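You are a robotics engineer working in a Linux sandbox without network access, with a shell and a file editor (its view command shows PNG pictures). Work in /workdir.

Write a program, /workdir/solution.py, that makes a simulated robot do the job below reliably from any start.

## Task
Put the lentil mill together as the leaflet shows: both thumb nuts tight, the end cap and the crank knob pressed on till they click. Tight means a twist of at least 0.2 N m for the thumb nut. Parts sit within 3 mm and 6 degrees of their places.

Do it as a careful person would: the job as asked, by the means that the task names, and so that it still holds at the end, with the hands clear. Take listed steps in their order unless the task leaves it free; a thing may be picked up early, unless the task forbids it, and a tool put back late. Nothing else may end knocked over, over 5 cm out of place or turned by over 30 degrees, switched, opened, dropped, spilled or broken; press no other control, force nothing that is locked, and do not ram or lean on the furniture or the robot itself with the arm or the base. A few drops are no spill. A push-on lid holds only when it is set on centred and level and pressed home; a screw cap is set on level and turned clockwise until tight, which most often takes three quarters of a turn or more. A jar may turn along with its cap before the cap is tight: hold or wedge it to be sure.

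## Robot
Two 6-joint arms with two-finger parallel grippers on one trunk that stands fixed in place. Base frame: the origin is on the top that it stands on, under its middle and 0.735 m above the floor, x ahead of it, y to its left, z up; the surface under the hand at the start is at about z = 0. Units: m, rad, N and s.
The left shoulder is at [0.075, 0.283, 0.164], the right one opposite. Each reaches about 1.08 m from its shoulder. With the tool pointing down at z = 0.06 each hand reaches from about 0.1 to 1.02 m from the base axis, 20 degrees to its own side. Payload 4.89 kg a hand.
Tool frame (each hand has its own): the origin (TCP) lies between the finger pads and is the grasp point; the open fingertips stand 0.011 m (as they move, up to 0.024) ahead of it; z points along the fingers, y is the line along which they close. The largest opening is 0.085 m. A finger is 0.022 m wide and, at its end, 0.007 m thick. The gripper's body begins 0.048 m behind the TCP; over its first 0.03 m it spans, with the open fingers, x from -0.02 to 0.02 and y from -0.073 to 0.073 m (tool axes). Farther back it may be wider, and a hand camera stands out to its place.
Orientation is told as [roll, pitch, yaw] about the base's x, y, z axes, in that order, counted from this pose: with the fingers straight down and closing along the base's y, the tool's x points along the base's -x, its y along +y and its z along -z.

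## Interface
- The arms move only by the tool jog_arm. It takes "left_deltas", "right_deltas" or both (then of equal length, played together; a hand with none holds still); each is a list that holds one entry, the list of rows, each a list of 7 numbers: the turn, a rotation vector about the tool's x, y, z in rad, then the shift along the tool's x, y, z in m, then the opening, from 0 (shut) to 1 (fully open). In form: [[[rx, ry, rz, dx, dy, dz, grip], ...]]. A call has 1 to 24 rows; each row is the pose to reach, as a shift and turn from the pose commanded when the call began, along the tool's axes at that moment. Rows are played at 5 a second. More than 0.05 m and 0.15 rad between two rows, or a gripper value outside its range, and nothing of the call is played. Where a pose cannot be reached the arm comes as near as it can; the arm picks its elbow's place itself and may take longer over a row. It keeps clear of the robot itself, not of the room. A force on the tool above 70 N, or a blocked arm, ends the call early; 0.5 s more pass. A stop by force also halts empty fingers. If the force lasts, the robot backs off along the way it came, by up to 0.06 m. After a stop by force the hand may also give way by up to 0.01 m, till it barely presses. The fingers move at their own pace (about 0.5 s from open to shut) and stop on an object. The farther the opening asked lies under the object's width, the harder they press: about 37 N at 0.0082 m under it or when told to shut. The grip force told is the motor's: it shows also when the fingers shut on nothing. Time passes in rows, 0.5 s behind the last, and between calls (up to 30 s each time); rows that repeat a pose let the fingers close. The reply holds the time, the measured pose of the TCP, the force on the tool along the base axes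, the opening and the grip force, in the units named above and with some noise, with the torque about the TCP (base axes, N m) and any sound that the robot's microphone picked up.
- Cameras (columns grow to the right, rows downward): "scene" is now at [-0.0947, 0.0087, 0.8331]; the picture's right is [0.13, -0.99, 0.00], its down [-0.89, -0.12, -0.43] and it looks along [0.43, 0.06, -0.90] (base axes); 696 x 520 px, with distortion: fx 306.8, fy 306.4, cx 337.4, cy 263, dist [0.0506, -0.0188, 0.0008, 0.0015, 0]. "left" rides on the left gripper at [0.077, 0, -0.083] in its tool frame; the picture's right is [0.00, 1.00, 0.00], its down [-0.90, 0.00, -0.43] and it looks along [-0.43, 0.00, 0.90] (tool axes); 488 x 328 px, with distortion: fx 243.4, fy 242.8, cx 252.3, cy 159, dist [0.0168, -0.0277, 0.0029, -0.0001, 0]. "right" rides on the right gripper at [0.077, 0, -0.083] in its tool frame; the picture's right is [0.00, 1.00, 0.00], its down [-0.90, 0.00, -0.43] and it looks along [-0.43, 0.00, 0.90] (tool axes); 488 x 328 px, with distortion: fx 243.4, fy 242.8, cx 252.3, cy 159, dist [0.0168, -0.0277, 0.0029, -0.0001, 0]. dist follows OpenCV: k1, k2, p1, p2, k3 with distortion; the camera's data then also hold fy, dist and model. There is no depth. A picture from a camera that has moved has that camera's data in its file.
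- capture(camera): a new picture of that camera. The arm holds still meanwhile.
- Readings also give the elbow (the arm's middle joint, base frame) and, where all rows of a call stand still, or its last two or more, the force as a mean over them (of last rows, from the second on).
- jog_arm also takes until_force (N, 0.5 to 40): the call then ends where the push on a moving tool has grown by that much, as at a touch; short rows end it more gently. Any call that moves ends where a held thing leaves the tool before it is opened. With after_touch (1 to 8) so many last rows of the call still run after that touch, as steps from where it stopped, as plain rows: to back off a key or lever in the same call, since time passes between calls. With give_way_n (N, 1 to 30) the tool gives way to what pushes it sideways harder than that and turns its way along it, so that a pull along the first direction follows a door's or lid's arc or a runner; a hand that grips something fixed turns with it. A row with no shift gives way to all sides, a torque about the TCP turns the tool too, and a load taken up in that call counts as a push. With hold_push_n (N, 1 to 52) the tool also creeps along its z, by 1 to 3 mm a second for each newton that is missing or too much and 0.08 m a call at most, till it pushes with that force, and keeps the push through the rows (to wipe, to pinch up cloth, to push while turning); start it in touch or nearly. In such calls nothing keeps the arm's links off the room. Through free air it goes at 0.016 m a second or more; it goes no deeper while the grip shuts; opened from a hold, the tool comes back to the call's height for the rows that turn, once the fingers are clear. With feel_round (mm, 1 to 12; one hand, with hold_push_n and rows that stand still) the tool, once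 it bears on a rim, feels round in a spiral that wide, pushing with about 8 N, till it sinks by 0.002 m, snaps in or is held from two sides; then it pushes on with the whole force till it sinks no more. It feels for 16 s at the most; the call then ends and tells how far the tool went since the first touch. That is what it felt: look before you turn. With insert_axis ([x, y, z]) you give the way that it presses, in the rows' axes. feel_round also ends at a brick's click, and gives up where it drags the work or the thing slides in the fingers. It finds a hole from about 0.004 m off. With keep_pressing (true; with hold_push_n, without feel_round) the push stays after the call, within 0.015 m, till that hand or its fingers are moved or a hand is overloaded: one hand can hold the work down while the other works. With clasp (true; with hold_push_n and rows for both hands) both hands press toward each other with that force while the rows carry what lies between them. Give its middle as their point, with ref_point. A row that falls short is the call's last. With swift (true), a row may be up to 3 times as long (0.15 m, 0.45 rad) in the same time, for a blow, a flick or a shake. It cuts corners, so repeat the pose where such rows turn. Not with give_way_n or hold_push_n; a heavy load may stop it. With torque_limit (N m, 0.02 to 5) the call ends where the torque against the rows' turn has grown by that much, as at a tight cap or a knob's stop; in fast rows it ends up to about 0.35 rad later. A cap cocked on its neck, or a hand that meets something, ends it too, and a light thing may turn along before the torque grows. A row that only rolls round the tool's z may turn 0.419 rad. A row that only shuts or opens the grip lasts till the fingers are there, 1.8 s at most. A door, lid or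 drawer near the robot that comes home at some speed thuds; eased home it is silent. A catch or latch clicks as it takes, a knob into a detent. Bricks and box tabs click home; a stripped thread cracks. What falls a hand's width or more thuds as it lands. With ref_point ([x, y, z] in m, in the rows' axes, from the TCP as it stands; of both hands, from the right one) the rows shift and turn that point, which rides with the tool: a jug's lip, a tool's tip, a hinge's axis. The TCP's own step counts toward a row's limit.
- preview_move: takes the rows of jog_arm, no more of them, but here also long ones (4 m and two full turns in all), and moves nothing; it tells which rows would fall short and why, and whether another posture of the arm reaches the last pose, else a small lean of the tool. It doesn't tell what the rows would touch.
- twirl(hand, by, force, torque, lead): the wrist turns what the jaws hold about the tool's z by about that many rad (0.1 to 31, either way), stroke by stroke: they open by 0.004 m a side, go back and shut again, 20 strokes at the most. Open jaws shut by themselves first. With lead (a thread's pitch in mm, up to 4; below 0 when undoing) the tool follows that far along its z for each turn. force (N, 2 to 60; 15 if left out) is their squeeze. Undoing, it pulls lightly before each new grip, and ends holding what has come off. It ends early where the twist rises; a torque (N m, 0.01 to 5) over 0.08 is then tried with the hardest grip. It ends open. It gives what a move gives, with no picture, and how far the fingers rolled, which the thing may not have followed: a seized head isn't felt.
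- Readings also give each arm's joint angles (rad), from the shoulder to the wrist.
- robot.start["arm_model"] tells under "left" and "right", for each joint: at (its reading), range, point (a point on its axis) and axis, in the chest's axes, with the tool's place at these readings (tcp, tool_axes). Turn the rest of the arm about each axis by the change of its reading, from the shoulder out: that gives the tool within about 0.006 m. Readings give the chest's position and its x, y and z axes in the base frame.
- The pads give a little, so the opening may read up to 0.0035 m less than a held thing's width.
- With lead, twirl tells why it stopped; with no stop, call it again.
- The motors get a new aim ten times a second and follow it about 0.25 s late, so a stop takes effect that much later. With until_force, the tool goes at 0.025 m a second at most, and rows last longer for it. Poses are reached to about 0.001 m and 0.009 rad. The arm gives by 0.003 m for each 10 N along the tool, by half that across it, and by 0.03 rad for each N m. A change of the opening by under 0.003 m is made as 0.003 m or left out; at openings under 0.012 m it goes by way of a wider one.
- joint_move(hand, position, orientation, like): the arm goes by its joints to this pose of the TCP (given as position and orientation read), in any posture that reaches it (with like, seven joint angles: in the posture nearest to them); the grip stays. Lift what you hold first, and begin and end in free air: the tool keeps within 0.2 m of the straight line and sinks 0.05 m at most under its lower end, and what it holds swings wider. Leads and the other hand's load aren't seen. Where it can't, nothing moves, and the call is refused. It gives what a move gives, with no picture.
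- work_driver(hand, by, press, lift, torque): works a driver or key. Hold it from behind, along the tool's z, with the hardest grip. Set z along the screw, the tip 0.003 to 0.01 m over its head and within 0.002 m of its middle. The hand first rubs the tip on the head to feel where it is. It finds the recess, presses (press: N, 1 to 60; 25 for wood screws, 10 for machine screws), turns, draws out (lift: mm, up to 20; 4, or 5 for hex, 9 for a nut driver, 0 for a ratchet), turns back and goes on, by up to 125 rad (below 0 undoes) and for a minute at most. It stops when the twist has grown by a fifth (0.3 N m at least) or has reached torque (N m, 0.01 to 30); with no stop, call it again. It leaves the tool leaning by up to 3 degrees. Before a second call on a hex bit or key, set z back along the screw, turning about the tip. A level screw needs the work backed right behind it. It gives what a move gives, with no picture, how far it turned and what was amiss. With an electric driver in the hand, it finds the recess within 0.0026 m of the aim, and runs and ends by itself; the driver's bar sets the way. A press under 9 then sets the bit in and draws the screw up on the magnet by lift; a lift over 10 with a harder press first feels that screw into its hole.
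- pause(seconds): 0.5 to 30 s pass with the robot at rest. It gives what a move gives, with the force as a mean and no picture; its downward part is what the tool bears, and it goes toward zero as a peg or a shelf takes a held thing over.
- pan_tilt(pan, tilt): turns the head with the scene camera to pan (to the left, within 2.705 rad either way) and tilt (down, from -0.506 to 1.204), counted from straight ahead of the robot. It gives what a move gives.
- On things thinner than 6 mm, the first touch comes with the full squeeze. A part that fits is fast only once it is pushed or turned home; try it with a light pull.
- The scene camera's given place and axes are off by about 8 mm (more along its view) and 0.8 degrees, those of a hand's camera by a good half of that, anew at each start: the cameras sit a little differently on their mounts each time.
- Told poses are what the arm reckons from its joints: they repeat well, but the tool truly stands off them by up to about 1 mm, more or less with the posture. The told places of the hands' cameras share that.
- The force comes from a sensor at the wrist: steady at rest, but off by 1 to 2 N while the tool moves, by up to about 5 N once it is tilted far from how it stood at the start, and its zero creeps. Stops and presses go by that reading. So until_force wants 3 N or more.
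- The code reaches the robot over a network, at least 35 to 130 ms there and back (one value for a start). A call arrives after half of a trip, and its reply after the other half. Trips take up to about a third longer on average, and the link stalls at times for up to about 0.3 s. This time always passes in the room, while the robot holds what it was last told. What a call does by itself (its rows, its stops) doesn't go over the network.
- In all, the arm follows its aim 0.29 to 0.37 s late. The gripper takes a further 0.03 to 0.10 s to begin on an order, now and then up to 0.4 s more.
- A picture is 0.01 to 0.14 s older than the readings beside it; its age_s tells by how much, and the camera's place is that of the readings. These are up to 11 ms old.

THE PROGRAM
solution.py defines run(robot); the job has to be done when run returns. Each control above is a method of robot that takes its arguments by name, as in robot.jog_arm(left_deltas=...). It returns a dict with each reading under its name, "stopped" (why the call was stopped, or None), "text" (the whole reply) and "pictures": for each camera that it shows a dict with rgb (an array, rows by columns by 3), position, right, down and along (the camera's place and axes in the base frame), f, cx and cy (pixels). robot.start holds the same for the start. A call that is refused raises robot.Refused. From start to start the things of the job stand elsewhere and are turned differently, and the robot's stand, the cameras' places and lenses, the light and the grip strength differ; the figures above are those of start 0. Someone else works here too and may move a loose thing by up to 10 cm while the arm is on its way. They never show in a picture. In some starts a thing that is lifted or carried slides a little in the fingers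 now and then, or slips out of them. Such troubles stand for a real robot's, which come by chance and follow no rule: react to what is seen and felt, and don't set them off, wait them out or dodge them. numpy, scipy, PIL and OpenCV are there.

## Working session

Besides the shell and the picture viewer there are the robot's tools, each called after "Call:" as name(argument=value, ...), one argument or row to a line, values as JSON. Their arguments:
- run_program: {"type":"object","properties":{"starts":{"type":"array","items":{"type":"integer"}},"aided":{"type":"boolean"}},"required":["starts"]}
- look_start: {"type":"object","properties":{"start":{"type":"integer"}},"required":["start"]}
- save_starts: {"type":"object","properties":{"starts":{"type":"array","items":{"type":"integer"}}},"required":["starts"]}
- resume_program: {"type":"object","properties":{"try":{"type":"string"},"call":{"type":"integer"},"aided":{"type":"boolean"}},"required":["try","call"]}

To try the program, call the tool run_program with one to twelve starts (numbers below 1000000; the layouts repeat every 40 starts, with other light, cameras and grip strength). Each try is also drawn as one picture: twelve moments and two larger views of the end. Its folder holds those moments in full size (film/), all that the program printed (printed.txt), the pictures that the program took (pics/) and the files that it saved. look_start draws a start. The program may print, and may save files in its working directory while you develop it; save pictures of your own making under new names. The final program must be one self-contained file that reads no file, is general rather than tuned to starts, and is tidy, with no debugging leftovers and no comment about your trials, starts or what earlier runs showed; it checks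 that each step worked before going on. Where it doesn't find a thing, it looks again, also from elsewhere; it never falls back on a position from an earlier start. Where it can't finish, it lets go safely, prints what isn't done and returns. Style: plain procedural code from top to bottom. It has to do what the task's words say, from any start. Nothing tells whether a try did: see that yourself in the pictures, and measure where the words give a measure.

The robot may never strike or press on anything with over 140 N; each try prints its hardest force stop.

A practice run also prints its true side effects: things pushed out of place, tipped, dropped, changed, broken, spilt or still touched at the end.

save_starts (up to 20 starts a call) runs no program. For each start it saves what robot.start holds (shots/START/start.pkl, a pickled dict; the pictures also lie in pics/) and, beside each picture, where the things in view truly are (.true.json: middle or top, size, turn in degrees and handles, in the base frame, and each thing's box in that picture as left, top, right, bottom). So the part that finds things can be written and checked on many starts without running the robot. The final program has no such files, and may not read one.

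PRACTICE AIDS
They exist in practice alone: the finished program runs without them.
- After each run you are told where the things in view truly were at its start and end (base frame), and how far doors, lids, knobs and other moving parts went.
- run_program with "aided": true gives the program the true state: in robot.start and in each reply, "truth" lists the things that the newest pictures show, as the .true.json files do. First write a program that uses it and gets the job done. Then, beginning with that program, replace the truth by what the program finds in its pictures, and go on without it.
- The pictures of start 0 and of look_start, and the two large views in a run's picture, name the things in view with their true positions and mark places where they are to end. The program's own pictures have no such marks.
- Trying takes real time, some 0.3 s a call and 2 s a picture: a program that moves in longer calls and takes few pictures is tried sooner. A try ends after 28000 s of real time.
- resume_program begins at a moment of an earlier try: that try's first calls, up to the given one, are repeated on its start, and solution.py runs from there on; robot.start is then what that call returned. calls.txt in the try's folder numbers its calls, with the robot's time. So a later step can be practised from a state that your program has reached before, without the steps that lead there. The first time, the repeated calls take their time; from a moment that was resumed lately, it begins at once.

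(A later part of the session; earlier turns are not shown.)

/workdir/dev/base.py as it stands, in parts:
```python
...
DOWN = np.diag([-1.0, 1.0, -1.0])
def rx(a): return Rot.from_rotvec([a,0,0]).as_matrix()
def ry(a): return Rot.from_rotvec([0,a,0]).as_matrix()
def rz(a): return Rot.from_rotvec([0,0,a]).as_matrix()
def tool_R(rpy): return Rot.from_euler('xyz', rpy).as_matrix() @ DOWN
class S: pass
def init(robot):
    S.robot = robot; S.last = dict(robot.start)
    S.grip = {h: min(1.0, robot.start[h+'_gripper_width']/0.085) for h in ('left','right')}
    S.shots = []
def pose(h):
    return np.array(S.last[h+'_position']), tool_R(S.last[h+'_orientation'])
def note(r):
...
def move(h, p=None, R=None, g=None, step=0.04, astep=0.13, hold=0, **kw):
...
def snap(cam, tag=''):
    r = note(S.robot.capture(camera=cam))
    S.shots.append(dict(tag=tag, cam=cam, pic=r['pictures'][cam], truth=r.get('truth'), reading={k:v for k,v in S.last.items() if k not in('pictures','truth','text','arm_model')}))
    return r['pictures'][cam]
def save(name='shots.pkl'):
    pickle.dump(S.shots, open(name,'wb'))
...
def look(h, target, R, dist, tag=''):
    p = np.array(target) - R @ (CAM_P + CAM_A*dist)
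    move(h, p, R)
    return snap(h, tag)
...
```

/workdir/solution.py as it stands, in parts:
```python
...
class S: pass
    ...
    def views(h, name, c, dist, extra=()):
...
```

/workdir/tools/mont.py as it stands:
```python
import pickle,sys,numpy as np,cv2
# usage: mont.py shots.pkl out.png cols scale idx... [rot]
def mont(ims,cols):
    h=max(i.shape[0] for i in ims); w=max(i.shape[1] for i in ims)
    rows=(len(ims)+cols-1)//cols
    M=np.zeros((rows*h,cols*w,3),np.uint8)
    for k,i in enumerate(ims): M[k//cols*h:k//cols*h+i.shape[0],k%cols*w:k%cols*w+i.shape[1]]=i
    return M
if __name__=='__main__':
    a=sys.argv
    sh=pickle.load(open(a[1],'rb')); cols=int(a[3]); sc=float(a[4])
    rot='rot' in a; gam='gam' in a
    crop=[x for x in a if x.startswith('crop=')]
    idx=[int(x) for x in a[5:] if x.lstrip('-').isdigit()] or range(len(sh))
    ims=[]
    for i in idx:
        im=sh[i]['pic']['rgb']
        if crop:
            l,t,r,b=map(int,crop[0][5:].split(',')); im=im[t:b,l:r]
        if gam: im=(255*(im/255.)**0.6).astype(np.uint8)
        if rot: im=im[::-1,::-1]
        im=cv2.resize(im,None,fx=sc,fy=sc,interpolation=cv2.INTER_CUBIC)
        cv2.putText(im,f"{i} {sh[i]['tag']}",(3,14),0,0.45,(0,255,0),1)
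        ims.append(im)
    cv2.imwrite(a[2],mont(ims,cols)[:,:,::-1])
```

View /workdir/pics/a.png

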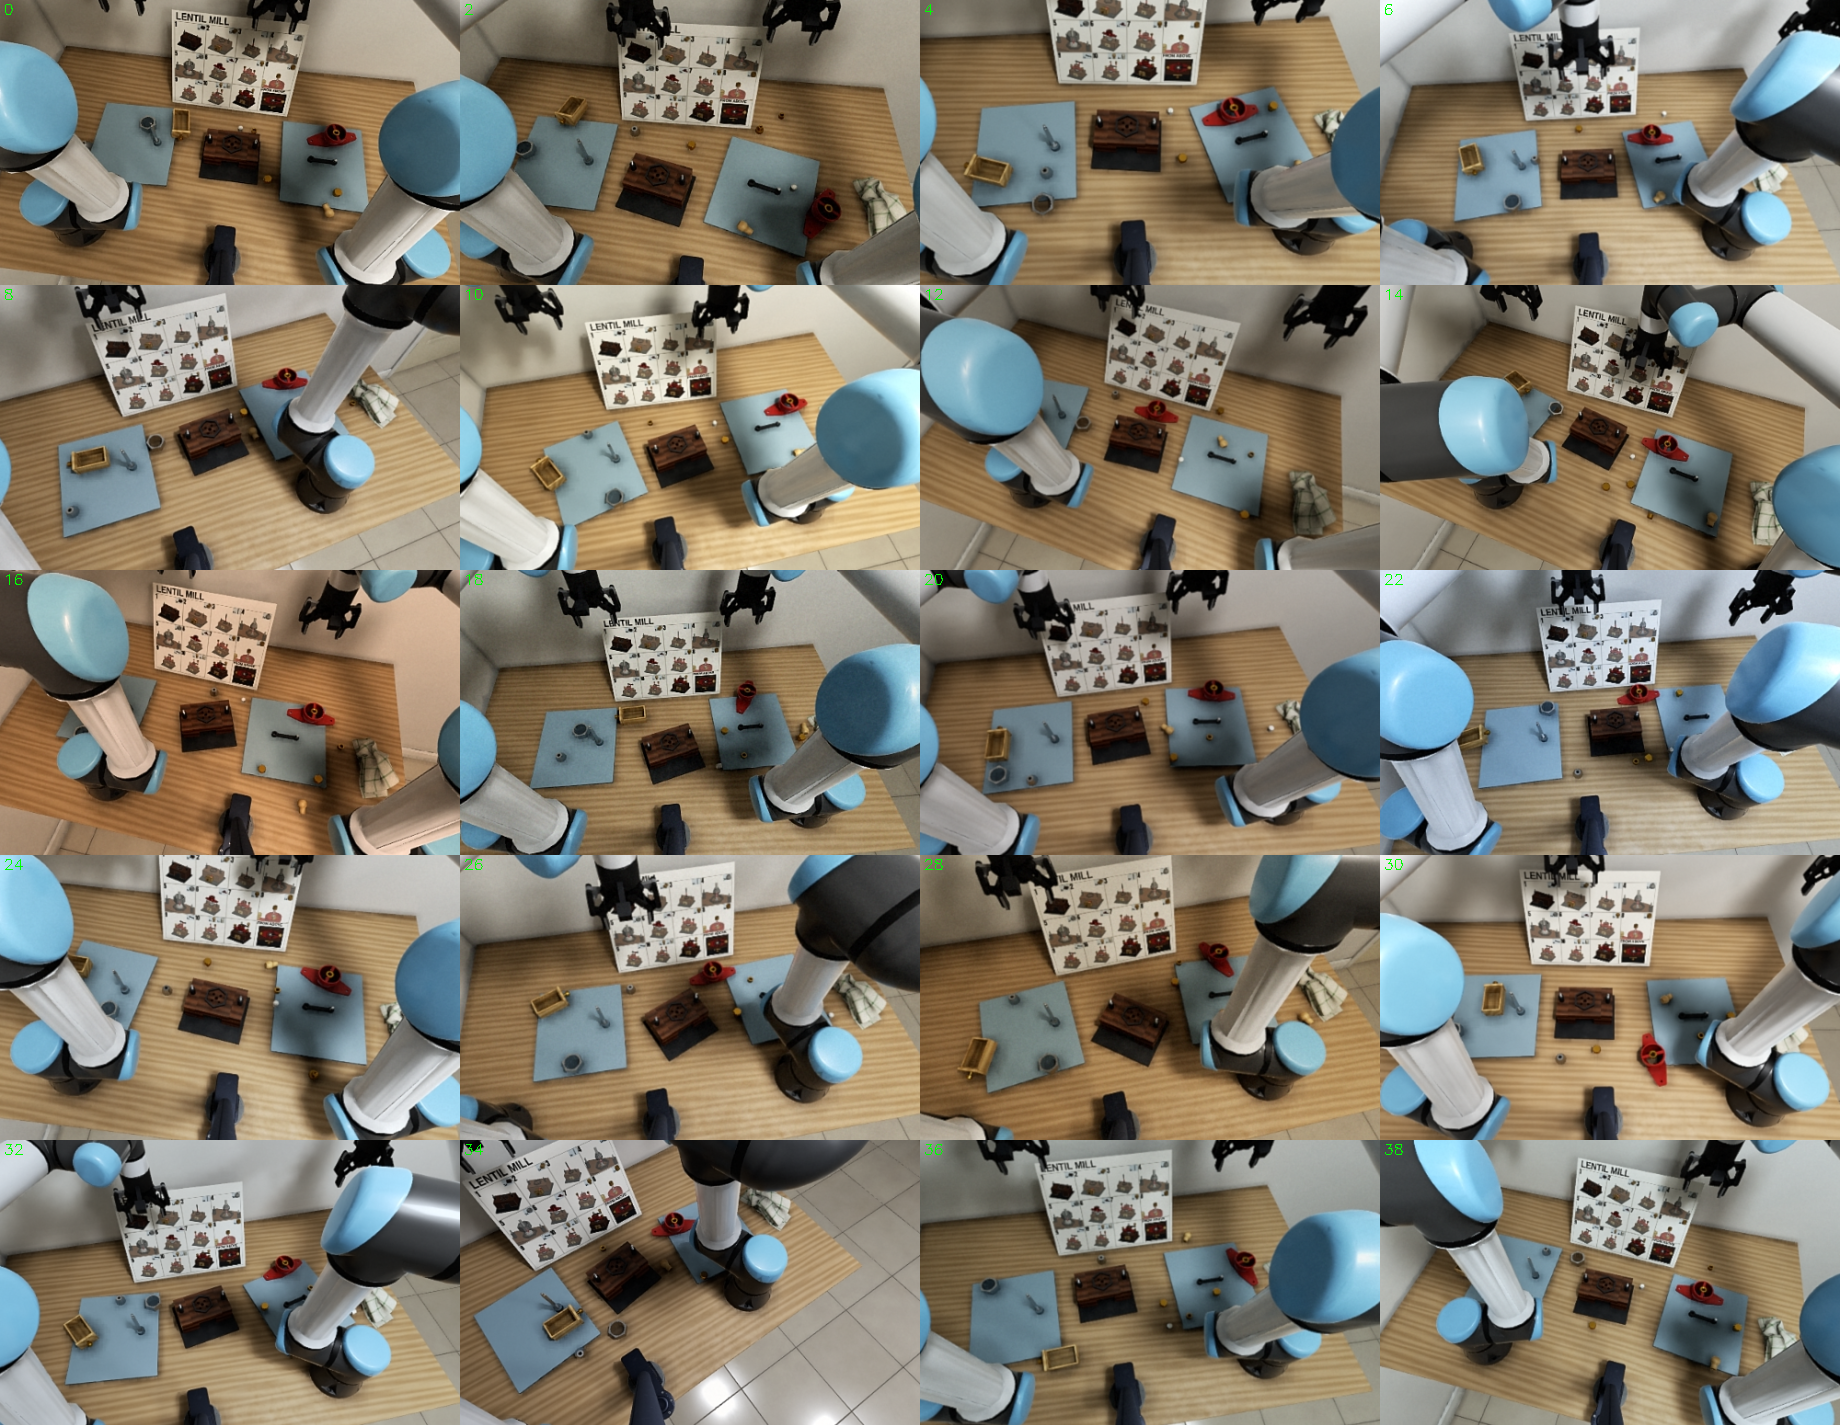

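```bash
cd /workdir
python3 - <<'E'
import pickle,numpy as np,cv2,sys
sys.path.insert(0,'tools')
from mont import mont
ims=[]
for s in (8,21,1,39):
    p=pickle.load(open(f'shots/{s}/start.pkl','rb'))['pictures']['scene']
    xs=np.arange(0.95,-0.35,-0.0025); ys=np.arange(1.1,-1.1,-0.0025)
    X,Y=np.meshgrid(xs,ys,indexing='ij'); P=np.stack([X,Y,0*X],-1).reshape(-1,3)-p['position']
    C=P@np.array([p['right'],p['down'],p['along']]).T
    K=np.array([[p['f'],0,p['cx']],[0,p['fy'],p['cy']],[0,0,1]])
    a=C[:,0]/C[:,2]; b=C[:,1]/C[:,2]; r2=np.minimum(a*a+b*b,2.2); k=p['dist']; f=1+k[0]*r2+k[1]*r2*r2
    u=p['f']*(a*f+2*k[2]*a*b+k[3]*(r2+2*a*a))+p['cx']; v=p['fy']*(b*f+k[2]*(r2+2*b*b)+2*k[3]*a*b)+p['cy']
    im=cv2.remap(p['rgb'],u.reshape(X.shape).astype('f4'),v.reshape(X.shape).astype('f4'),cv2.INTER_LINEAR)
    for y in np.arange(-1,1.01,0.1):
        c=int((1.1-y)/0.0025); cv2.line(im,(c,0),(c,8),(0,255,0)); cv2.putText(im,'%.1f'%y,(c-12,20),0,0.35,(0,255,0))
    for x in np.arange(-0.3,0.91,0.1):
        c=int((0.95-x)/0.0025); cv2.line(im,(0,c),(8,c),(0,255,0)); cv2.putText(im,'%.1f'%x,(10,c+3),0,0.35,(0,255,0))
    ims.append(im)
cv2.imwrite('pics/a.png',mont(ims,2)[:,:,::-1])
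E
```

```text
(no output)
```

View /workdir/pics/a.png

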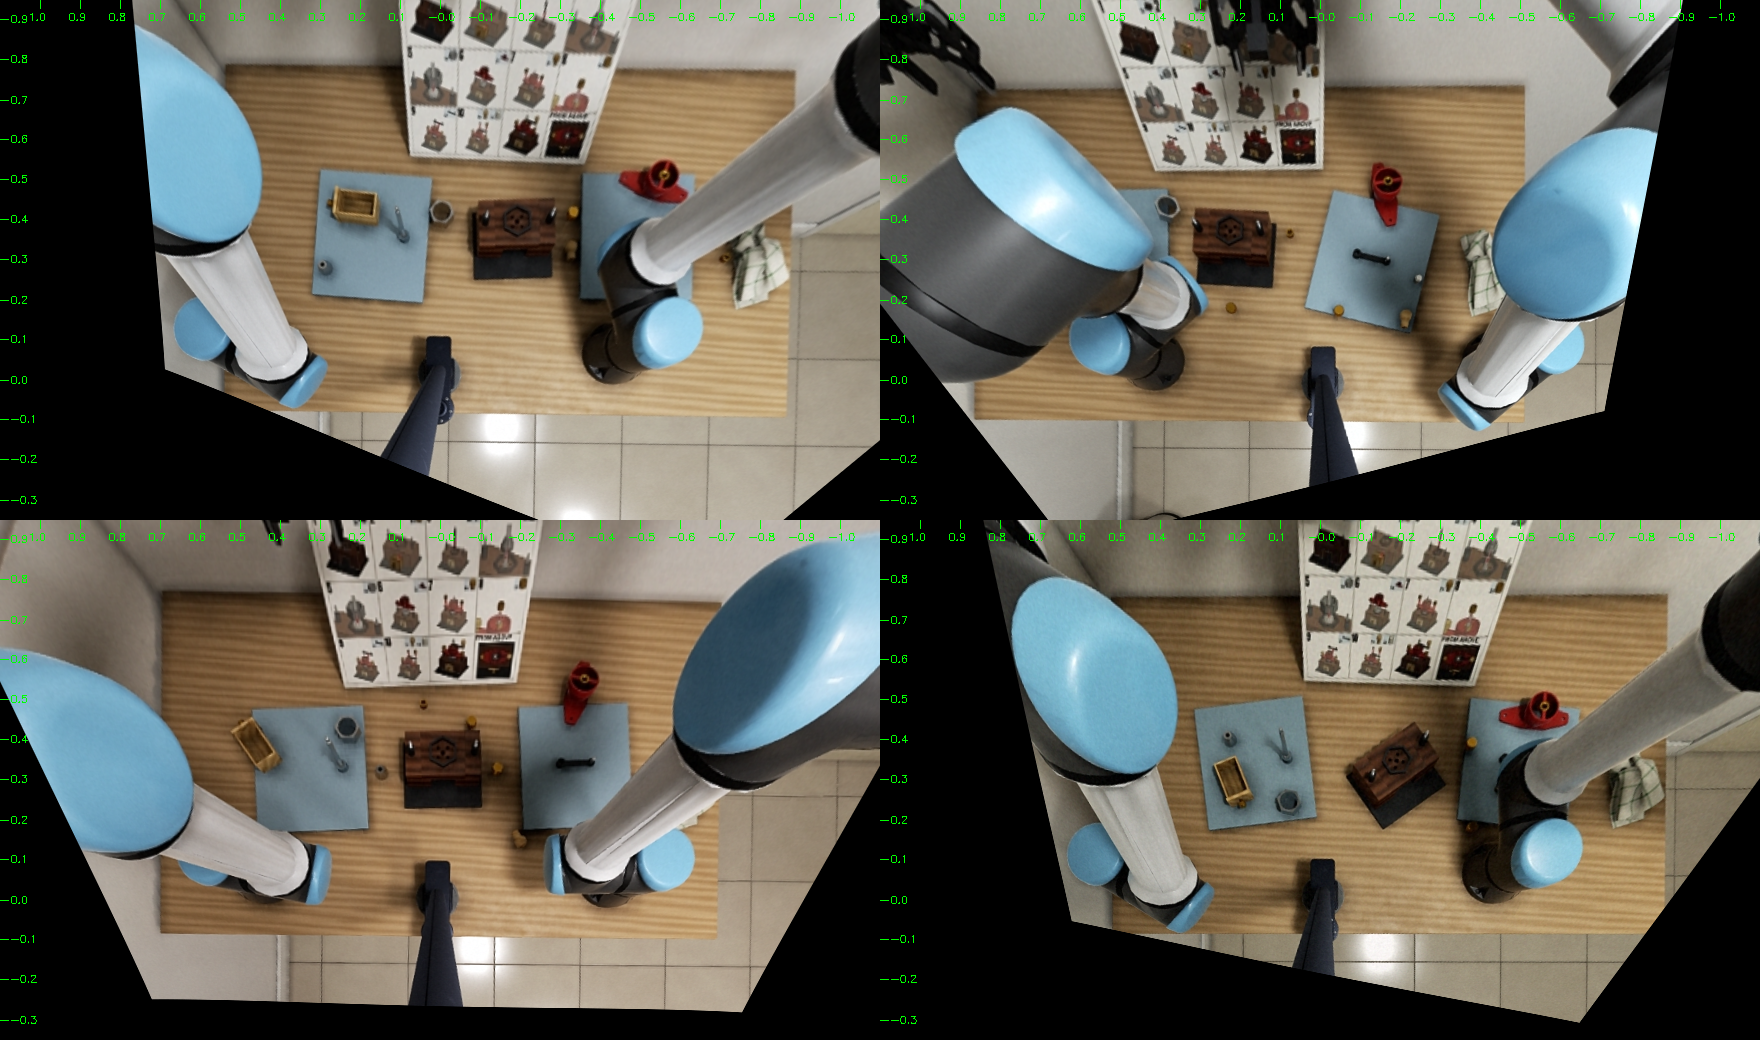

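```bash
cd /workdir
cat > dev/kin0.py <<'E'
BASE = np.array([0.06, -0.42, 0.164]); UPPER, FORE, WRIST, SIDE, HAND = 0.425, 0.392, 0.1, 0.134, 0.242
MIR = np.array([1,-1,1.])
def fk(h,q):
    a=q[1]+q[2]-q[3]
    Rw=rz(q[0])@ry(a)
    W=BASE+rz(q[0])@(UPPER*ry(q[1])[:,2]+FORE*ry(q[1]+q[2])[:,2]+[0,SIDE,0])+WRIST*Rw[:,0]
    R=Rw@rx(np.pi/2-q[4])@DOWN@rz(q[5]); p=W+HAND*R[:,2]
    if h=='left': return p*MIR, R*MIR[:,None]*MIR
    return p,R
def joints(h): return np.delete(np.array(S.last[h+'_joint angles']),2)
E
cat dev/base.py dev/kin0.py > /tmp/t.py; cat >> /tmp/t.py <<'E'
sh=pickle.load(open('runs/006_start1/shots.pkl','rb'))
E_=[]
for s in sh:
    r=s['reading'];h=s['cam']; q=np.delete(r[h+'_joint angles'],2); p,R=fk(h,q)
    Rm=tool_R(r[h+'_orientation']); pm=np.array(r[h+'_position'])
    c=s['pic']; 
    E_.append([*(1000*(p-pm)),*(1000*Rot.from_matrix(Rm.T@R).as_rotvec()),*(1000*Rm.T@(c['position']-pm)),*(Rm.T@c['along'])])
np.set_printoptions(precision=4,suppress=True,linewidth=200)
print(np.mean(E_,0)); print(np.std(E_,0))
E
python3 /tmp/t.py
cat > dev/ex3.py <<'E'
def prev(h,p,R):
    p0,R0=pose(h); d=R0.T@(np.array(p)-p0); w=Rot.from_matrix(R0.T@R).as_rotvec()
    r=S.robot.preview_move(**{h+'_deltas':[[[*map(float,w*k/8),*map(float,d*k/8),1.0] for k in range(1,9)]]})
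    return r
def run(robot):
    init(robot)
    move('left',[0.42,0.35,0.33],DOWN); move('right',[0.42,-0.3,0.3],DOWN)
    r=prev('right',[0.2,-0.4,0.03],DOWN); print({k:v for k,v in r.items() if k not in('truth','pictures')})
    print(prev('right',[0.3,-0.3,0.03],DOWN)['text'])
    print(prev('right',[0.05,-0.05,0.1],DOWN)['text'])
    print(prev('right',[0.3,-0.3,0.1],ry(-1.3)@DOWN)['text'])
    move('right',[0.40,-0.12,0.25],DOWN)
    RL=rz(-np.pi/2)@ry(-0.9)@DOWN
    move('left',[0.40,0.2,0.3],RL)
    for yaw,g in ((0,0.085),(np.pi/2,0.085),(np.pi/2,0.05),(np.pi/2,0.025),(np.pi/2,0.0),(0.0,0.0)):
        move('right',[0.40,-0.12,0.25],rz(yaw)@DOWN,g=g,hold=5)
        look('left',[0.40,-0.12,0.30],RL,0.26,'grip')
        snap('right','own')
    move('left',[0.40,0.2,0.3],RL)
    look('left',[0.0,0.0,0.2],rz(-2.2)@ry(-0.7)@DOWN,0.5,'mast')
    save()
E
cat dev/base.py dev/kin0.py dev/ex3.py > solution.py
```

```text
[  0.0079   0.0496  -0.0238  -0.4473  -0.2006   0.1255  76.606   -0.0453 -83.4814  -0.4298  -0.0003   0.9029]
[0.3026 0.3127 0.4703 1.0457 1.3045 1.3703 0.3304 0.2076 0.217  0.0009 0.0008 0.0004]
```

Call:
run_program(
  starts=[7],
)

```text
start 7: the program ran to its end; ended at 38 s after 35 calls; force stops 0; side effects: none; picture: runs/007_start7/film.png
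truly, at the start (base frame, m): mill body middle [0.31, -0.01, 0.056], turned -90.0 degrees; flour drawer middle [0.4, 0.171, 0.031], turned -9.0 degrees; mill spindle middle [0.34, 0.22, 0.071], turned -90.0 degrees; grinding cone middle [0.255, 0.166, 0.022], turned 80.0 degrees; grinding ring middle [0.176, 0.257, 0.02], turned -76.0 degrees; mill hopper middle [0.408, -0.415, 0.032], turned -114.0 degrees; mill crank middle [0.327, -0.348, 0.021], turned -102.0 degrees; spindle end cap middle [0.183, -0.212, 0.008], turned -133.0 degrees; wooden crank knob middle [0.344, -0.139, 0.013], turned -124.0 degrees; lentil mill leaflet middle [0.626, -0.019, 0.133], turned -90.0 degrees; napkin middle [0.282, -0.594, 0.022], its own corners [[0.389, -0.596, 0.006], [0.291, -0.558, 0.001], [0.171, -0.568, 0.001], [0.261, -0.652, 0.001]], 16% lying open; mill parts board middle [0.321, -0.35, 0.005], turned -102.0 degrees
truly, at the end (base frame, m): mill body middle [0.31, -0.01, 0.056], turned -90.0 degrees; flour drawer middle [0.4, 0.171, 0.031], turned -9.0 degrees; mill spindle middle [0.34, 0.22, 0.071], turned -90.0 degrees; grinding cone middle [0.255, 0.166, 0.022], turned 80.0 degrees; grinding ring middle [0.176, 0.257, 0.02], turned -76.0 degrees; mill hopper middle [0.408, -0.415, 0.032], turned -114.0 degrees; spacer sleeve middle [0.212, -0.462, 0.016], turned 162.0 degrees; mill crank middle [0.327, -0.348, 0.021], turned -102.0 degrees; thumb nut middle [0.198, -0.376, 0.023], turned -125.0 degrees; thumb nut middle [0.236, -0.396, 0.023], turned -50.0 degrees; spindle end cap middle [0.183, -0.212, 0.008], turned -133.0 degrees; wooden crank knob middle [0.344, -0.139, 0.013], turned -124.0 degrees; lentil mill leaflet middle [0.626, -0.019, 0.133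], turned -90.0 degrees; mill parts board middle [0.321, -0.35, 0.005], turned -102.0 degrees; mill parts board middle [0.34, 0.3, 0.013], turned -90.0 degrees
{'stopped': None, 'text': "right hand would fall short: row 6, 7, 8 (row 6: the arm would meet the robot's body; short by 0.014 m and 0.0 rad; no clear posture reaches the last pose from here; it does with the tool turned by [-0.367, 0.367, 0.0] rad about the base axes)", 'right hand would fall short': "row 6, 7, 8 (row 6: the arm would meet the robot's body; short by 0.014 m and 0.0 rad; no clear posture reaches the last pose from here; it does with the tool turned by [-0.367, 0.367, 0.0] rad about the base axes)"}
every row is in reach
every row is in reach
right hand would fall short: row 5, 6, 7, 8 (row 5: the arm would meet the robot's body; short by 0.02 m and 0.122 rad; no clear posture reaches the last pose from here; it does with the tool turned by [-0.105, 0.367, -0.349] rad about the base axes)
```

```bash
cd /workdir; python3 tools/mont.py runs/007_start7/shots.pkl pics/a.png 4 0.95 0 2 4 6 8 10 12 1 5 7 9 11 rot gam
```

```text
(no output)
```

View /workdir/pics/a.png

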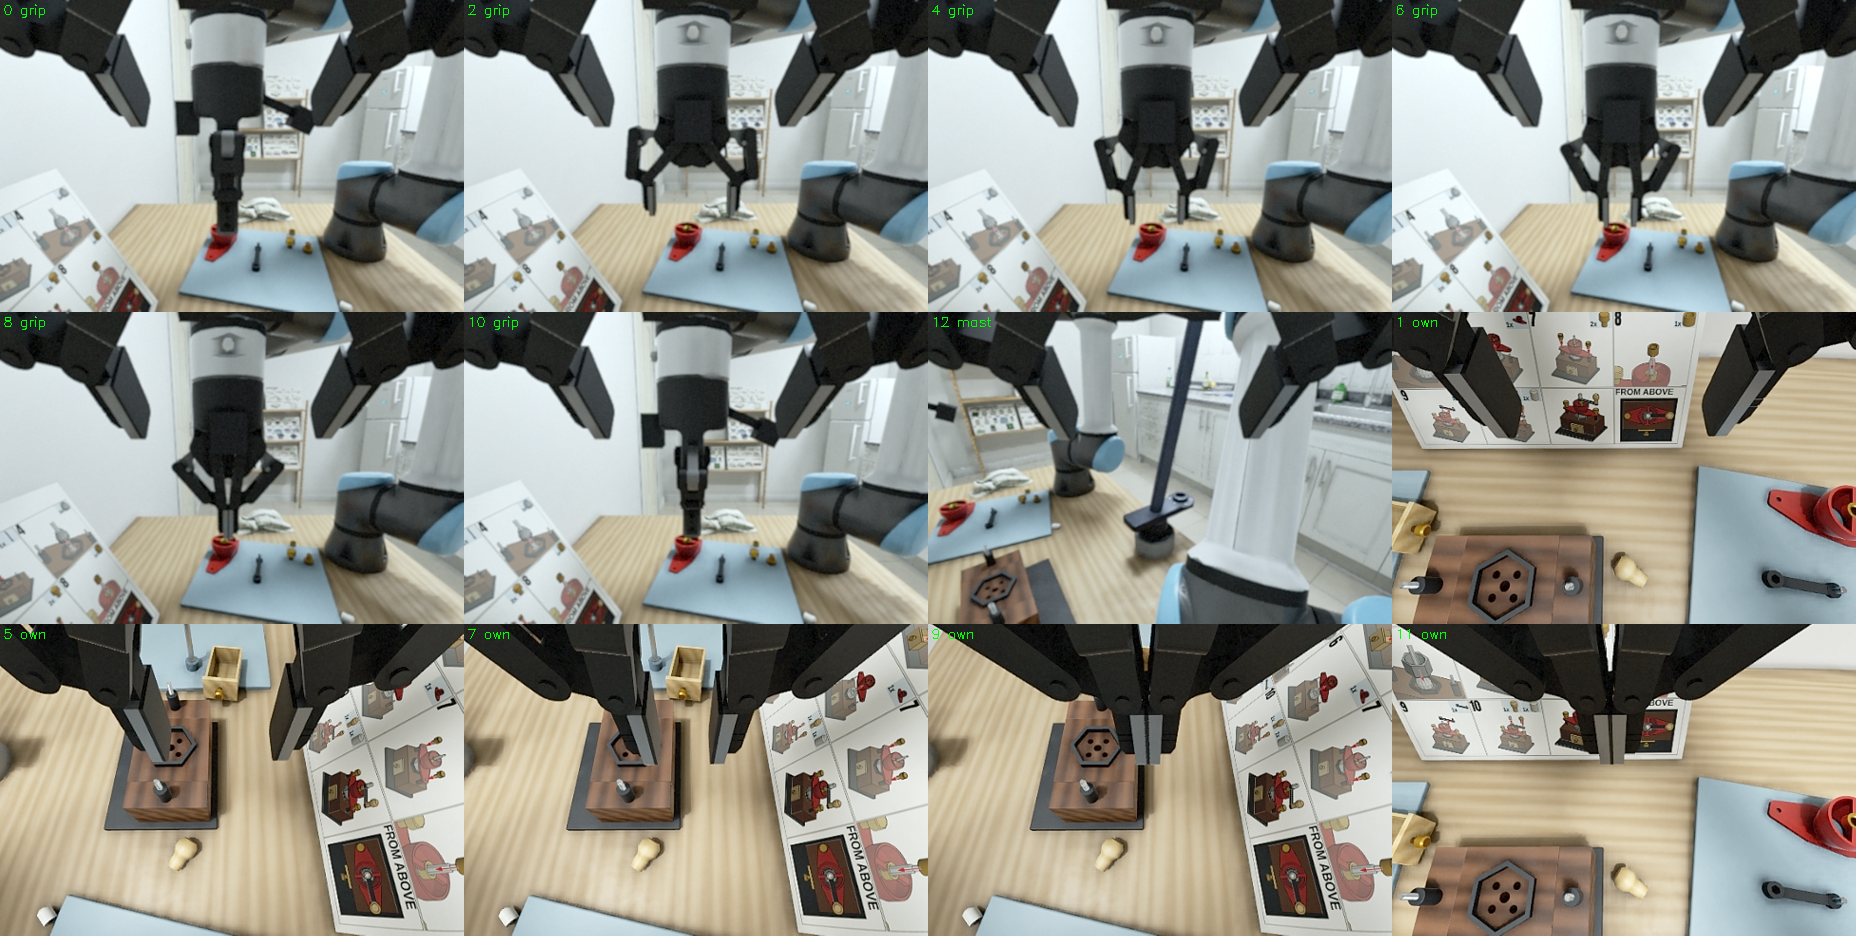

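```bash
cd /workdir; cat > tools/geo.py <<'E'
import pickle,sys,numpy as np,cv2
sys.path.insert(0,'/workdir/tools')
from mont import mont
from scipy.spatial.transform import Rotation as Rot
DOWN = np.diag([-1.0, 1.0, -1.0])
def tool_R(rpy): return Rot.from_euler('xyz', rpy).as_matrix() @ DOWN
def proj(p,P):
    C=(P-p['position'])@np.array([p['right'],p['down'],p['along']]).T
    a=C[...,0]/C[...,2]; b=C[...,1]/C[...,2]; r2=np.minimum(a*a+b*b,2.2); k=p['dist']; f=1+k[0]*r2+k[1]*r2*r2
    return p['f']*(a*f+2*k[2]*a*b+k[3]*(r2+2*a*a))+p['cx'], p['fy']*(b*f+k[2]*(r2+2*b*b)+2*k[3]*a*b)+p['cy']
def rect(p,o,U,V,ur,vr,res,grid=10,gam=0.5):
    us=np.arange(*ur,res); vs=np.arange(*vr,res)
    P=o+(us[None,:,None]*U+vs[:,None,None]*V)/1000
    u,v=proj(p,P); im=cv2.remap(p['rgb'],u.astype('f4'),v.astype('f4'),cv2.INTER_CUBIC)
    im=(255*(im/255.)**gam).astype('u1'); ov=im.copy()
    for a in range(int(np.ceil(ur[0]/grid)*grid),int(ur[1]),grid):
        c=int((a-ur[0])/res); cv2.line(ov,(c,0),(c,9999),(0,255,0))
        if a%(2*grid)==0: cv2.putText(im,str(a),(c-10,10),0,0.35,(255,0,255))
    for a in range(int(np.ceil(vr[0]/grid)*grid),int(vr[1]),grid):
        c=int((a-vr[0])/res); cv2.line(ov,(0,c),(9999,c),(0,255,0))
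        if a%(2*grid)==0: cv2.putText(im,str(a),(0,c+3),0,0.35,(255,0,255))
    return cv2.addWeighted(im,0.82,ov,0.18,0)
E
python3 - <<'E'
import sys; sys.path.insert(0,'tools')
from geo import *
sh=pickle.load(open('runs/007_start7/shots.pkl','rb'))
ims=[]
for i,ax in ((0,0),(2,1),(6,1),(8,1)):
    r=sh[i]['reading']; R=tool_R(r['right_orientation']); o=np.array(r['right_position'])
    ims.append(rect(sh[i]['pic'],o,R[:,ax],R[:,2],(-80,105) if ax==0 else (-90,90),(-170,40),0.4))
cv2.imwrite('pics/a.png',mont(ims,4)[:,:,::-1])
E
```

```text
(no output)
```

View /workdir/pics/a.png

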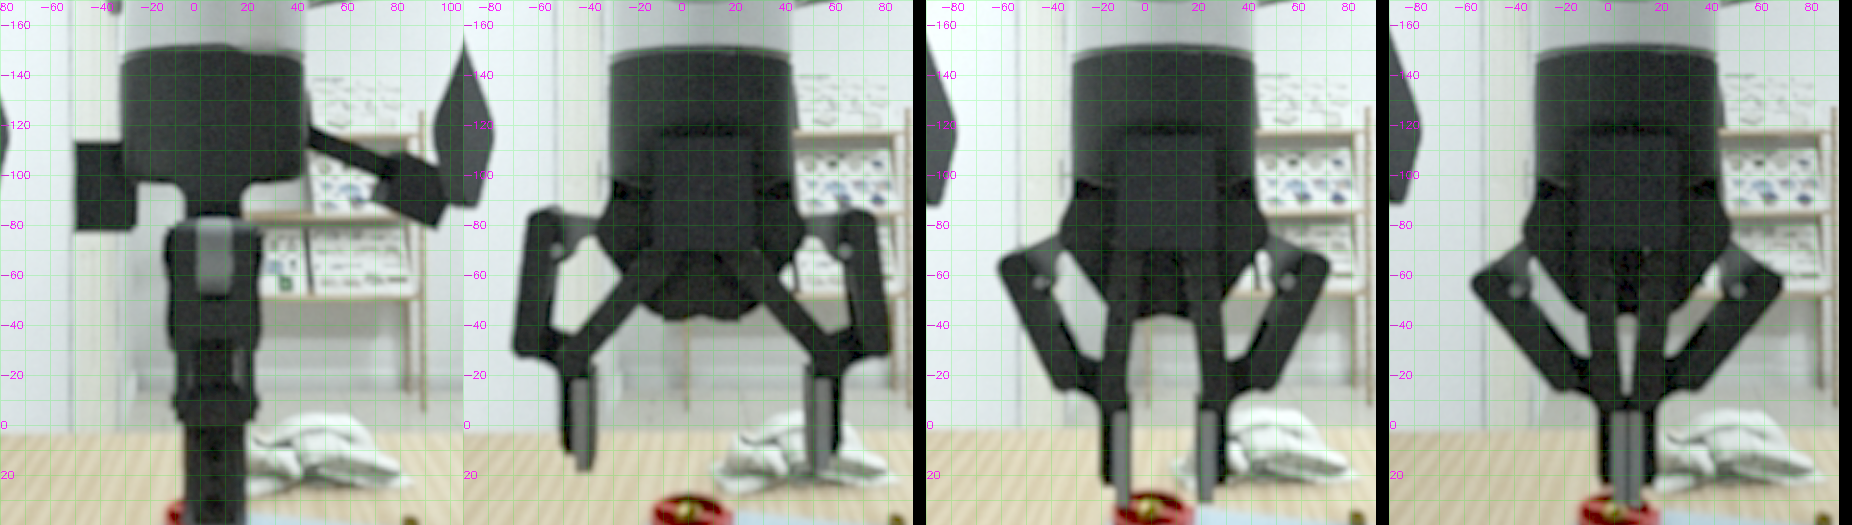

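```bash
cd /workdir
cat > dev/00_head.py <<'E'
"""Assembles the lentil mill: drawer, spindle, cone, ring, hopper, nuts, sleeve, crank, knob, cap.

Every part is described by a small solid model. The models are matched to the hand cameras'
pictures to find the parts, and they serve as obstacles when grasps and routes are chosen.
Lengths are in metres unless a name or a comment says mm; a pose is a 4 x 4 matrix.
"""
import math
from types import SimpleNamespace

import cv2
import numpy as np
from scipy import ndimage
from scipy.spatial import ConvexHull
from scipy.spatial.transform import Rotation

MM = 0.001
HANDS = ("left", "right")

# What the program knows while it runs.
now = SimpleNamespace()


class Failed(Exception):
    """A step did not work."""


# ---------------------------------------------------------------------------------------------
# Poses
# ---------------------------------------------------------------------------------------------

def shift(x=0.0, y=0.0, z=0.0):
    pose = np.eye(4)
    pose[:3, 3] = x, y, z
    return pose


def turn(axis, angle):
    """The turn about "x", "y" or "z"; an array of angles gives an array of poses."""
    angle = np.asarray(angle, float)
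    i, j = {"x": (1, 2), "y": (2, 0), "z": (0, 1)}[axis]
    pose = np.broadcast_to(np.eye(4), angle.shape + (4, 4)).copy()
    pose[..., i, i] = pose[..., j, j] = np.cos(angle)
    pose[..., j, i] = np.sin(angle)
    pose[..., i, j] = -np.sin(angle)
    return pose


def nudge(step):
    """The pose of a step: a rotation vector and then a shift."""
    pose = shift(*step[3:6])
    pose[:3, :3] = Rotation.from_rotvec(step[:3]).as_matrix()
    return pose


def inverse(pose):
    return np.linalg.inv(pose)


def step_between(start, end):
    """The turn and the shift from one pose to another, in the axes of the first."""
    change = inverse(start) @ end
    return np.r_[Rotation.from_matrix(change[:3, :3]).as_rotvec(), change[:3, 3]]


def apply(pose, points):
    return np.asarray(points) @ pose[:3, :3].T + pose[:3, 3]


def unit(vectors):
    return vectors / (np.linalg.norm(vectors, axis=-1, keepdims=True) + 1e-12)


def wrap(angle, period=2 * math.pi):
    return (angle + period / 2) % period - period / 2


def heading(pose):
    return math.atan2(pose[1, 0], pose[0, 0])


def lean(pose):
    """The angle between a pose's z and the vertical."""
    return math.acos(min(1.0, max(-1.0, pose[2, 2])))


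def straight(start, end, spacing=0.01):
    """Poses along the straight way from start to end, both included."""
    step = step_between(start, end)
    count = max(1, math.ceil(max(np.linalg.norm(step[3:]), 0.2 * np.linalg.norm(step[:3])) / spacing))
    return np.array([start @ nudge(step * k / count) for k in range(count + 1)])


DOWN = turn("y", math.pi)


E
cat > dev/20_arm.py <<'E'
# ---------------------------------------------------------------------------------------------
# The arms: kinematics and clearance. The left arm is the mirror image of the right one.
# ---------------------------------------------------------------------------------------------

SHOULDER = np.array([0.06, -0.42, 0.164])
UPPER_ARM, FOREARM, WRIST, SIDE_STEP, HAND_LENGTH = 0.425, 0.392, 0.1, 0.134, 0.242
JOINT_LOW = np.array([-2.0, -1.5, 0.35, -1.0, 0.25, -2.95])
JOINT_HIGH = np.array([2.0, 1.8, 2.8, 4.6, 2.85, 2.95])
MIRROR = np.diag([1.0, -1.0, 1.0, 1.0])
FULL_OPENING = 0.085


def mirrored(hand, poses):
    return MIRROR @ poses @ MIRROR if hand == "left" else poses


def link_frames(hand, joints):
    """The frames of turret, upper arm, forearm, wrist and tool for rows of joint angles."""
    turret = shift(*SHOULDER) @ turn("z", joints[:, 0])
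    upper = turret @ turn("y", joints[:, 1])
    fore = upper @ shift(z=UPPER_ARM) @ turn("y", joints[:, 2])
    wrist = fore @ shift(0, SIDE_STEP, FOREARM) @ turn("y", -joints[:, 3])
    tool = (wrist @ shift(x=WRIST) @ turn("x", math.pi / 2 - joints[:, 4]) @ DOWN
            @ turn("z", joints[:, 5]) @ shift(z=HAND_LENGTH))
    return [mirrored(hand, frame) for frame in (turret, upper, fore, wrist, tool)]


def joints_for(hand, poses):
    """Joint angles (elbow up, wrist unflipped) for tool poses, and which of them are in range."""
    poses = mirrored(hand, poses)
    centre = poses[:, :3, 3] - HAND_LENGTH * poses[:, :3, 2] - SHOULDER
    radius = np.maximum(np.hypot(centre[:, 0], centre[:, 1]), 1e-6)
    pan = np.arctan2(centre[:, 1], centre[:, 0]) - np.arcsin(np.minimum(1, SIDE_STEP / radius))
    local = turn("z", -pan) @ poses @ DOWN
    pitch = np.arctan2(local[:, 0, 2], local[:, 2, 2])
    sway = np.arcsin(np.clip(-local[:, 1, 2], -1, 1))
    spin = -np.arctan2(local[:, 1, 0], local[:, 1, 1])
    out = np.sqrt(np.maximum(radius ** 2 - SIDE_STEP ** 2, 0)) - WRIST * np.cos(pitch)
    up = centre[:, 2] + WRIST * np.sin(pitch)
    bend = (out ** 2 + up ** 2 - UPPER_ARM ** 2 - FOREARM ** 2) / (2 * UPPER_ARM * FOREARM)
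    elbow = np.arccos(np.clip(bend, -1, 1))
    lift = np.arctan2(out, up) - np.arctan2(FOREARM * np.sin(elbow), UPPER_ARM + FOREARM * np.cos(elbow))
    joints = np.stack([pan, lift, elbow, lift + elbow - pitch, math.pi / 2 - sway, spin], axis=1)
    fits = (radius > SIDE_STEP + 0.02) & np.all((joints > JOINT_LOW) & (joints < JOINT_HIGH), axis=1)
    return joints, fits


def beads(start, end, radius, count):
    """A row of spheres (x, y, z, radius), given in mm."""
    return np.c_[np.linspace(start, end, count), np.full(count, radius)] * MM


# Spheres round the turret, the upper arm, the forearm, the wrist and the last joint.
LINK_SPHERES = [
    np.vstack([beads((0, 0, -140), (0, 0, -140), 78, 1), beads((0, 0, -90), (0, 0, 25), 66, 4),
               beads((0, 60, 0), (0, 160, 0), 68, 3)]),
    np.vstack([beads((0, 138, 70), (0, 138, 360), 58, 7), beads((0, 155, 425), (0, 0, 425), 68, 4)]),
    np.vstack([beads((0, 7, 70), (0, 7, 340), 46, 8), beads((0, -20, 392), (0, 60, 392), 46, 3)]),
    beads((-25, 0, 0), (50, 0, 0), 46, 3),
    beads((0, 0, -265), (0, 0, -165), 45, 4),
]
MAST_SPHERES = np.vstack([beads((0, 0, 30), (0, 0, 30), 58, 1), beads((65, 0, 95), (-70, 0, 95), 42, 4),
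                          beads((5, 0, 130), (-110, 0, 800), 34, 20), beads((-110, 0, 830), (-110, 0, 830), 90, 1)])


def fingertip(opening):
    """How far the fingertips stand ahead of the tool's origin at this opening."""
    swing = 0.0377 - (FULL_OPENING - opening) / 2
    return math.sqrt(0.0572 ** 2 - swing ** 2) - 0.0325


def hand_spheres(opening):
    """Spheres round the gripper and its camera, in the tool's frame."""
    pad, tip = opening / 2 / MM, fingertip(opening) / MM
    shut = 1 - opening / FULL_OPENING
    finger = [beads((x, pad + 3.5, tip - 3.5), (x, pad + 3.5, tip - 31), 3.6, 5) for x in (-7.5, 0, 7.5)]
    finger += [beads((-11, pad + y, tip), (11, pad + y, tip), 0, 2) for y in (0, 7)]
    finger += [beads((x, pad + 8, tip - 12), (x, pad + 8, tip - 36), 6.5, 3) for x in (-5, 5)]
    finger += [beads((x, pad + 10, tip - 50), (x, 16, -64), 11, 4) for x in (-8, 8)]
    finger += [beads((0, pad + 22, tip - 52), (0, 58 - 6 * shut, -82 + 20 * shut), 12, 4)]
    finger = np.vstack(finger)
    body = [beads((0, -18, -68), (0, 18, -68), 21, 3), beads((0, -24, -92), (0, 24, -92), 22, 2),
            beads((0, 0, -128), (0, 0, -128), 42, 1), beads((24, -12, -110), (24, 12, -110), 16, 2),
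            beads((-42, -8, -100), (-42, 8, -100), 22, 2), beads((80, -9, -98), (80, 9, -98), 19, 2),
            beads((45, 0, -118), (62, 0, -108), 11, 2)]
    return np.vstack([finger, finger * [1, -1, 1, 1], *body])


def placed(frames, spheres):
    """The spheres as they lie for each of the frames."""
    centres = spheres[:, :3] @ frames[:, :3, :3].transpose(0, 2, 1) + frames[:, None, :3, 3]
    return np.concatenate([centres, np.broadcast_to(spheres[:, 3:], centres.shape[:2] + (1,))], axis=2)


def arm_spheres(hand, joints):
    side = [1, -1 if hand == "left" else 1, 1, 1]
    return [placed(frame, spheres * side) for frame, spheres in zip(link_frames(hand, joints), LINK_SPHERES)]


def sphere_gap(first, second):
    """The least gap between two sets of spheres, for each row of the first."""
    a, b = first[..., :3], second[..., :3]
    square = (a * a).sum(-1)[:, :, None] + (b * b).sum(-1)[:, None, :] - 2 * a @ b.transpose(0, 2, 1)
    return (np.sqrt(np.maximum(square, 0)) - first[:, :, None, 3] - second[:, None, :, 3]).min(axis=(1, 2))


def robot_gap(hand, joints, poses):
    """How far the arm stays from itself, from the mast and from the other arm."""
    turret, upper, fore, wrist, last = arm_spheres(hand, joints)
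    gripper = placed(poses, hand_spheres(FULL_OPENING)[COARSE_HAND])
    far_end = np.concatenate([wrist, last, gripper], axis=1)
    other = other_hand(hand)
    others = [*arm_spheres(other, joint_angles(other)[None]),
              placed(tool_pose(other)[None], hand_spheres(FULL_OPENING)[COARSE_HAND])]
    moving = np.concatenate([upper, fore, far_end], axis=1)
    return np.min([sphere_gap(far_end, np.concatenate([turret, upper], axis=1)),
                   sphere_gap(gripper, fore),
                   sphere_gap(moving, MAST_SPHERES[None]),
                   sphere_gap(moving, np.concatenate(others, axis=1)) - 0.02], axis=0)


COARSE_HAND = hand_spheres(FULL_OPENING)[:, 3] > 0.005


E
cat > dev/30_move.py <<'E'
# ---------------------------------------------------------------------------------------------
# Moving
# ---------------------------------------------------------------------------------------------

def other_hand(hand):
    return "left" if hand == "right" else "right"


def tool_pose(hand):
    pose = shift(*now.reading[hand + "_position"])
    pose[:3, :3] = Rotation.from_euler("xyz", now.reading[hand + "_orientation"]).as_matrix()
    return pose @ DOWN


def joint_angles(hand):
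    return np.delete(now.reading[hand + "_joint angles"], 2)


def record(reply):
    now.reading.update(reply)
    return reply


def rows_to(hand, poses):
    start = tool_pose(hand)
    grip = min(1.0, max(0.0, now.opening[hand] / FULL_OPENING))
    return {hand + "_deltas": [[[*map(float, step_between(start, pose)), grip] for pose in poses]]}


def jog(hand, poses, **options):
    return record(now.robot.jog_arm(**rows_to(hand, poses), **options))


E
cat > dev/x_prev.py <<'E'
import pickle
def run(robot):
    now.robot=robot; now.reading=dict(robot.start); now.opening={h:0.085 for h in HANDS}
    rng=np.random.default_rng(0)
    out=[]
    for h,g in (('left',shift(0.45,0.5,0.33)@DOWN),('right',shift(0.45,-0.3,0.25)@DOWN)):
        jog(h,straight(tool_pose(h),g,0.04)[1:])
    h='right'
    while len(out)<260:
        p=rng.uniform([0.08,-0.7,0.02],[0.45,0.25,0.3])
        T=shift(*p)@turn('z',rng.uniform(-3.2,3.2))@turn('y',rng.uniform(-1.0,1.2))@turn('z',rng.choice([0,np.pi]))@DOWN
        q,ok=joints_for(h,T[None])
        if not ok[0]: continue
        g=robot_gap(h,q,T[None])[0]
        if not -0.05<g<0.02: continue
        Q=np.linspace(joint_angles(h),q[0],25)[1:]; P=link_frames(h,Q)[-1]
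        if P[:,2,3].min()<0: continue
        try: r=robot.preview_move(**rows_to(h,P))
        except robot.Refused as e: print(e); continue
        out.append((Q,r['text']))
    pickle.dump((out,{k:v for k,v in now.reading.items() if k!='pictures'}),open('prev.pkl','wb'))
E
cat dev/00_head.py dev/20_arm.py dev/30_move.py dev/x_prev.py > solution.py; python3 - <<'E'
exec(open('/workdir/solution.py').read())
rng=np.random.default_rng(0)
q=rng.uniform([-1,-0.5,1,1.5,0.5,-2.9],[1,0.6,2.6,2.8,2.6,2.9],(200,6))
for h in HANDS:
    T=link_frames(h,q)[-1]; q2,ok=joints_for(h,T); print(ok.mean(),np.sort(np.abs(q-q2).max(1)[ok])[[-1,-5,-20]])
print(link_frames('left',np.array([[-0.108, -0.021, 1.599, 1.578, 1.571, -0.108]]))[-1].round(3), [round(fingertip(w),4) for w in (0,.025,.05,.068,.085)])
E
```

```text
1.0 [1.77635684e-15 8.88178420e-16 6.66133815e-16]
1.0 [1.77635684e-15 8.88178420e-16 6.66133815e-16]
[[[-1.     0.    -0.     0.555]
  [-0.     1.     0.     0.339]
  [ 0.     0.    -1.     0.344]
  [ 0.     0.     0.     1.   ]]] [0.0245, 0.0242, 0.021, 0.0167, 0.0105]
```

Call:
run_program(
  starts=[7],
)

```text
start 7: the program ran to its end; ended at 24 s after 262 calls; force stops 0; side effects: none; picture: runs/008_start7/film.png
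truly, at the start (base frame, m): mill body middle [0.31, -0.01, 0.056], turned -90.0 degrees; flour drawer middle [0.4, 0.171, 0.031], turned -9.0 degrees; mill spindle middle [0.34, 0.22, 0.071], turned -90.0 degrees; grinding cone middle [0.255, 0.166, 0.022], turned 80.0 degrees; grinding ring middle [0.176, 0.257, 0.02], turned -76.0 degrees; mill hopper middle [0.408, -0.415, 0.032], turned -114.0 degrees; mill crank middle [0.327, -0.348, 0.021], turned -102.0 degrees; spindle end cap middle [0.183, -0.212, 0.008], turned -133.0 degrees; wooden crank knob middle [0.344, -0.139, 0.013], turned -124.0 degrees; lentil mill leaflet middle [0.626, -0.019, 0.133], turned -90.0 degrees; napkin middle [0.282, -0.594, 0.022], its own corners [[0.389, -0.596, 0.006], [0.291, -0.558, 0.001], [0.171, -0.568, 0.001], [0.261, -0.652, 0.001]], 16% lying open; mill parts board middle [0.321, -0.35, 0.005], turned -102.0 degrees
truly, at the end (base frame, m): mill body middle [0.31, -0.01, 0.056], turned -90.0 degrees; flour drawer middle [0.4, 0.171, 0.031], turned -9.0 degrees; mill spindle middle [0.34, 0.22, 0.071], turned -90.0 degrees; grinding cone middle [0.255, 0.166, 0.022], turned 80.0 degrees; grinding ring middle [0.176, 0.257, 0.02], turned -76.0 degrees; mill hopper middle [0.408, -0.415, 0.032], turned -114.0 degrees; spacer sleeve middle [0.212, -0.462, 0.016], turned 162.0 degrees; mill crank middle [0.327, -0.348, 0.021], turned -102.0 degrees; thumb nut middle [0.198, -0.376, 0.023], turned -125.0 degrees; thumb nut middle [0.236, -0.396, 0.023], turned -50.0 degrees; spindle end cap middle [0.183, -0.212, 0.008], turned -133.0 degrees; wooden crank knob middle [0.344, -0.139, 0.013], turned -124.0 degrees; mill parts board middle [0.321, -0.35, 0.005],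 turned -102.0 degrees; lentil mill leaflet middle [0.626, -0.019, 0.133], turned -90.0 degrees; mill parts board middle [0.34, 0.3, 0.013], turned -90.0 degrees; napkin middle [0.282, -0.594, 0.022], its own corners [[0.389, -0.596, 0.006], [0.291, -0.558, 0.001], [0.171, -0.568, 0.001], [0.261, -0.652, 0.001]], 16% lying open
```

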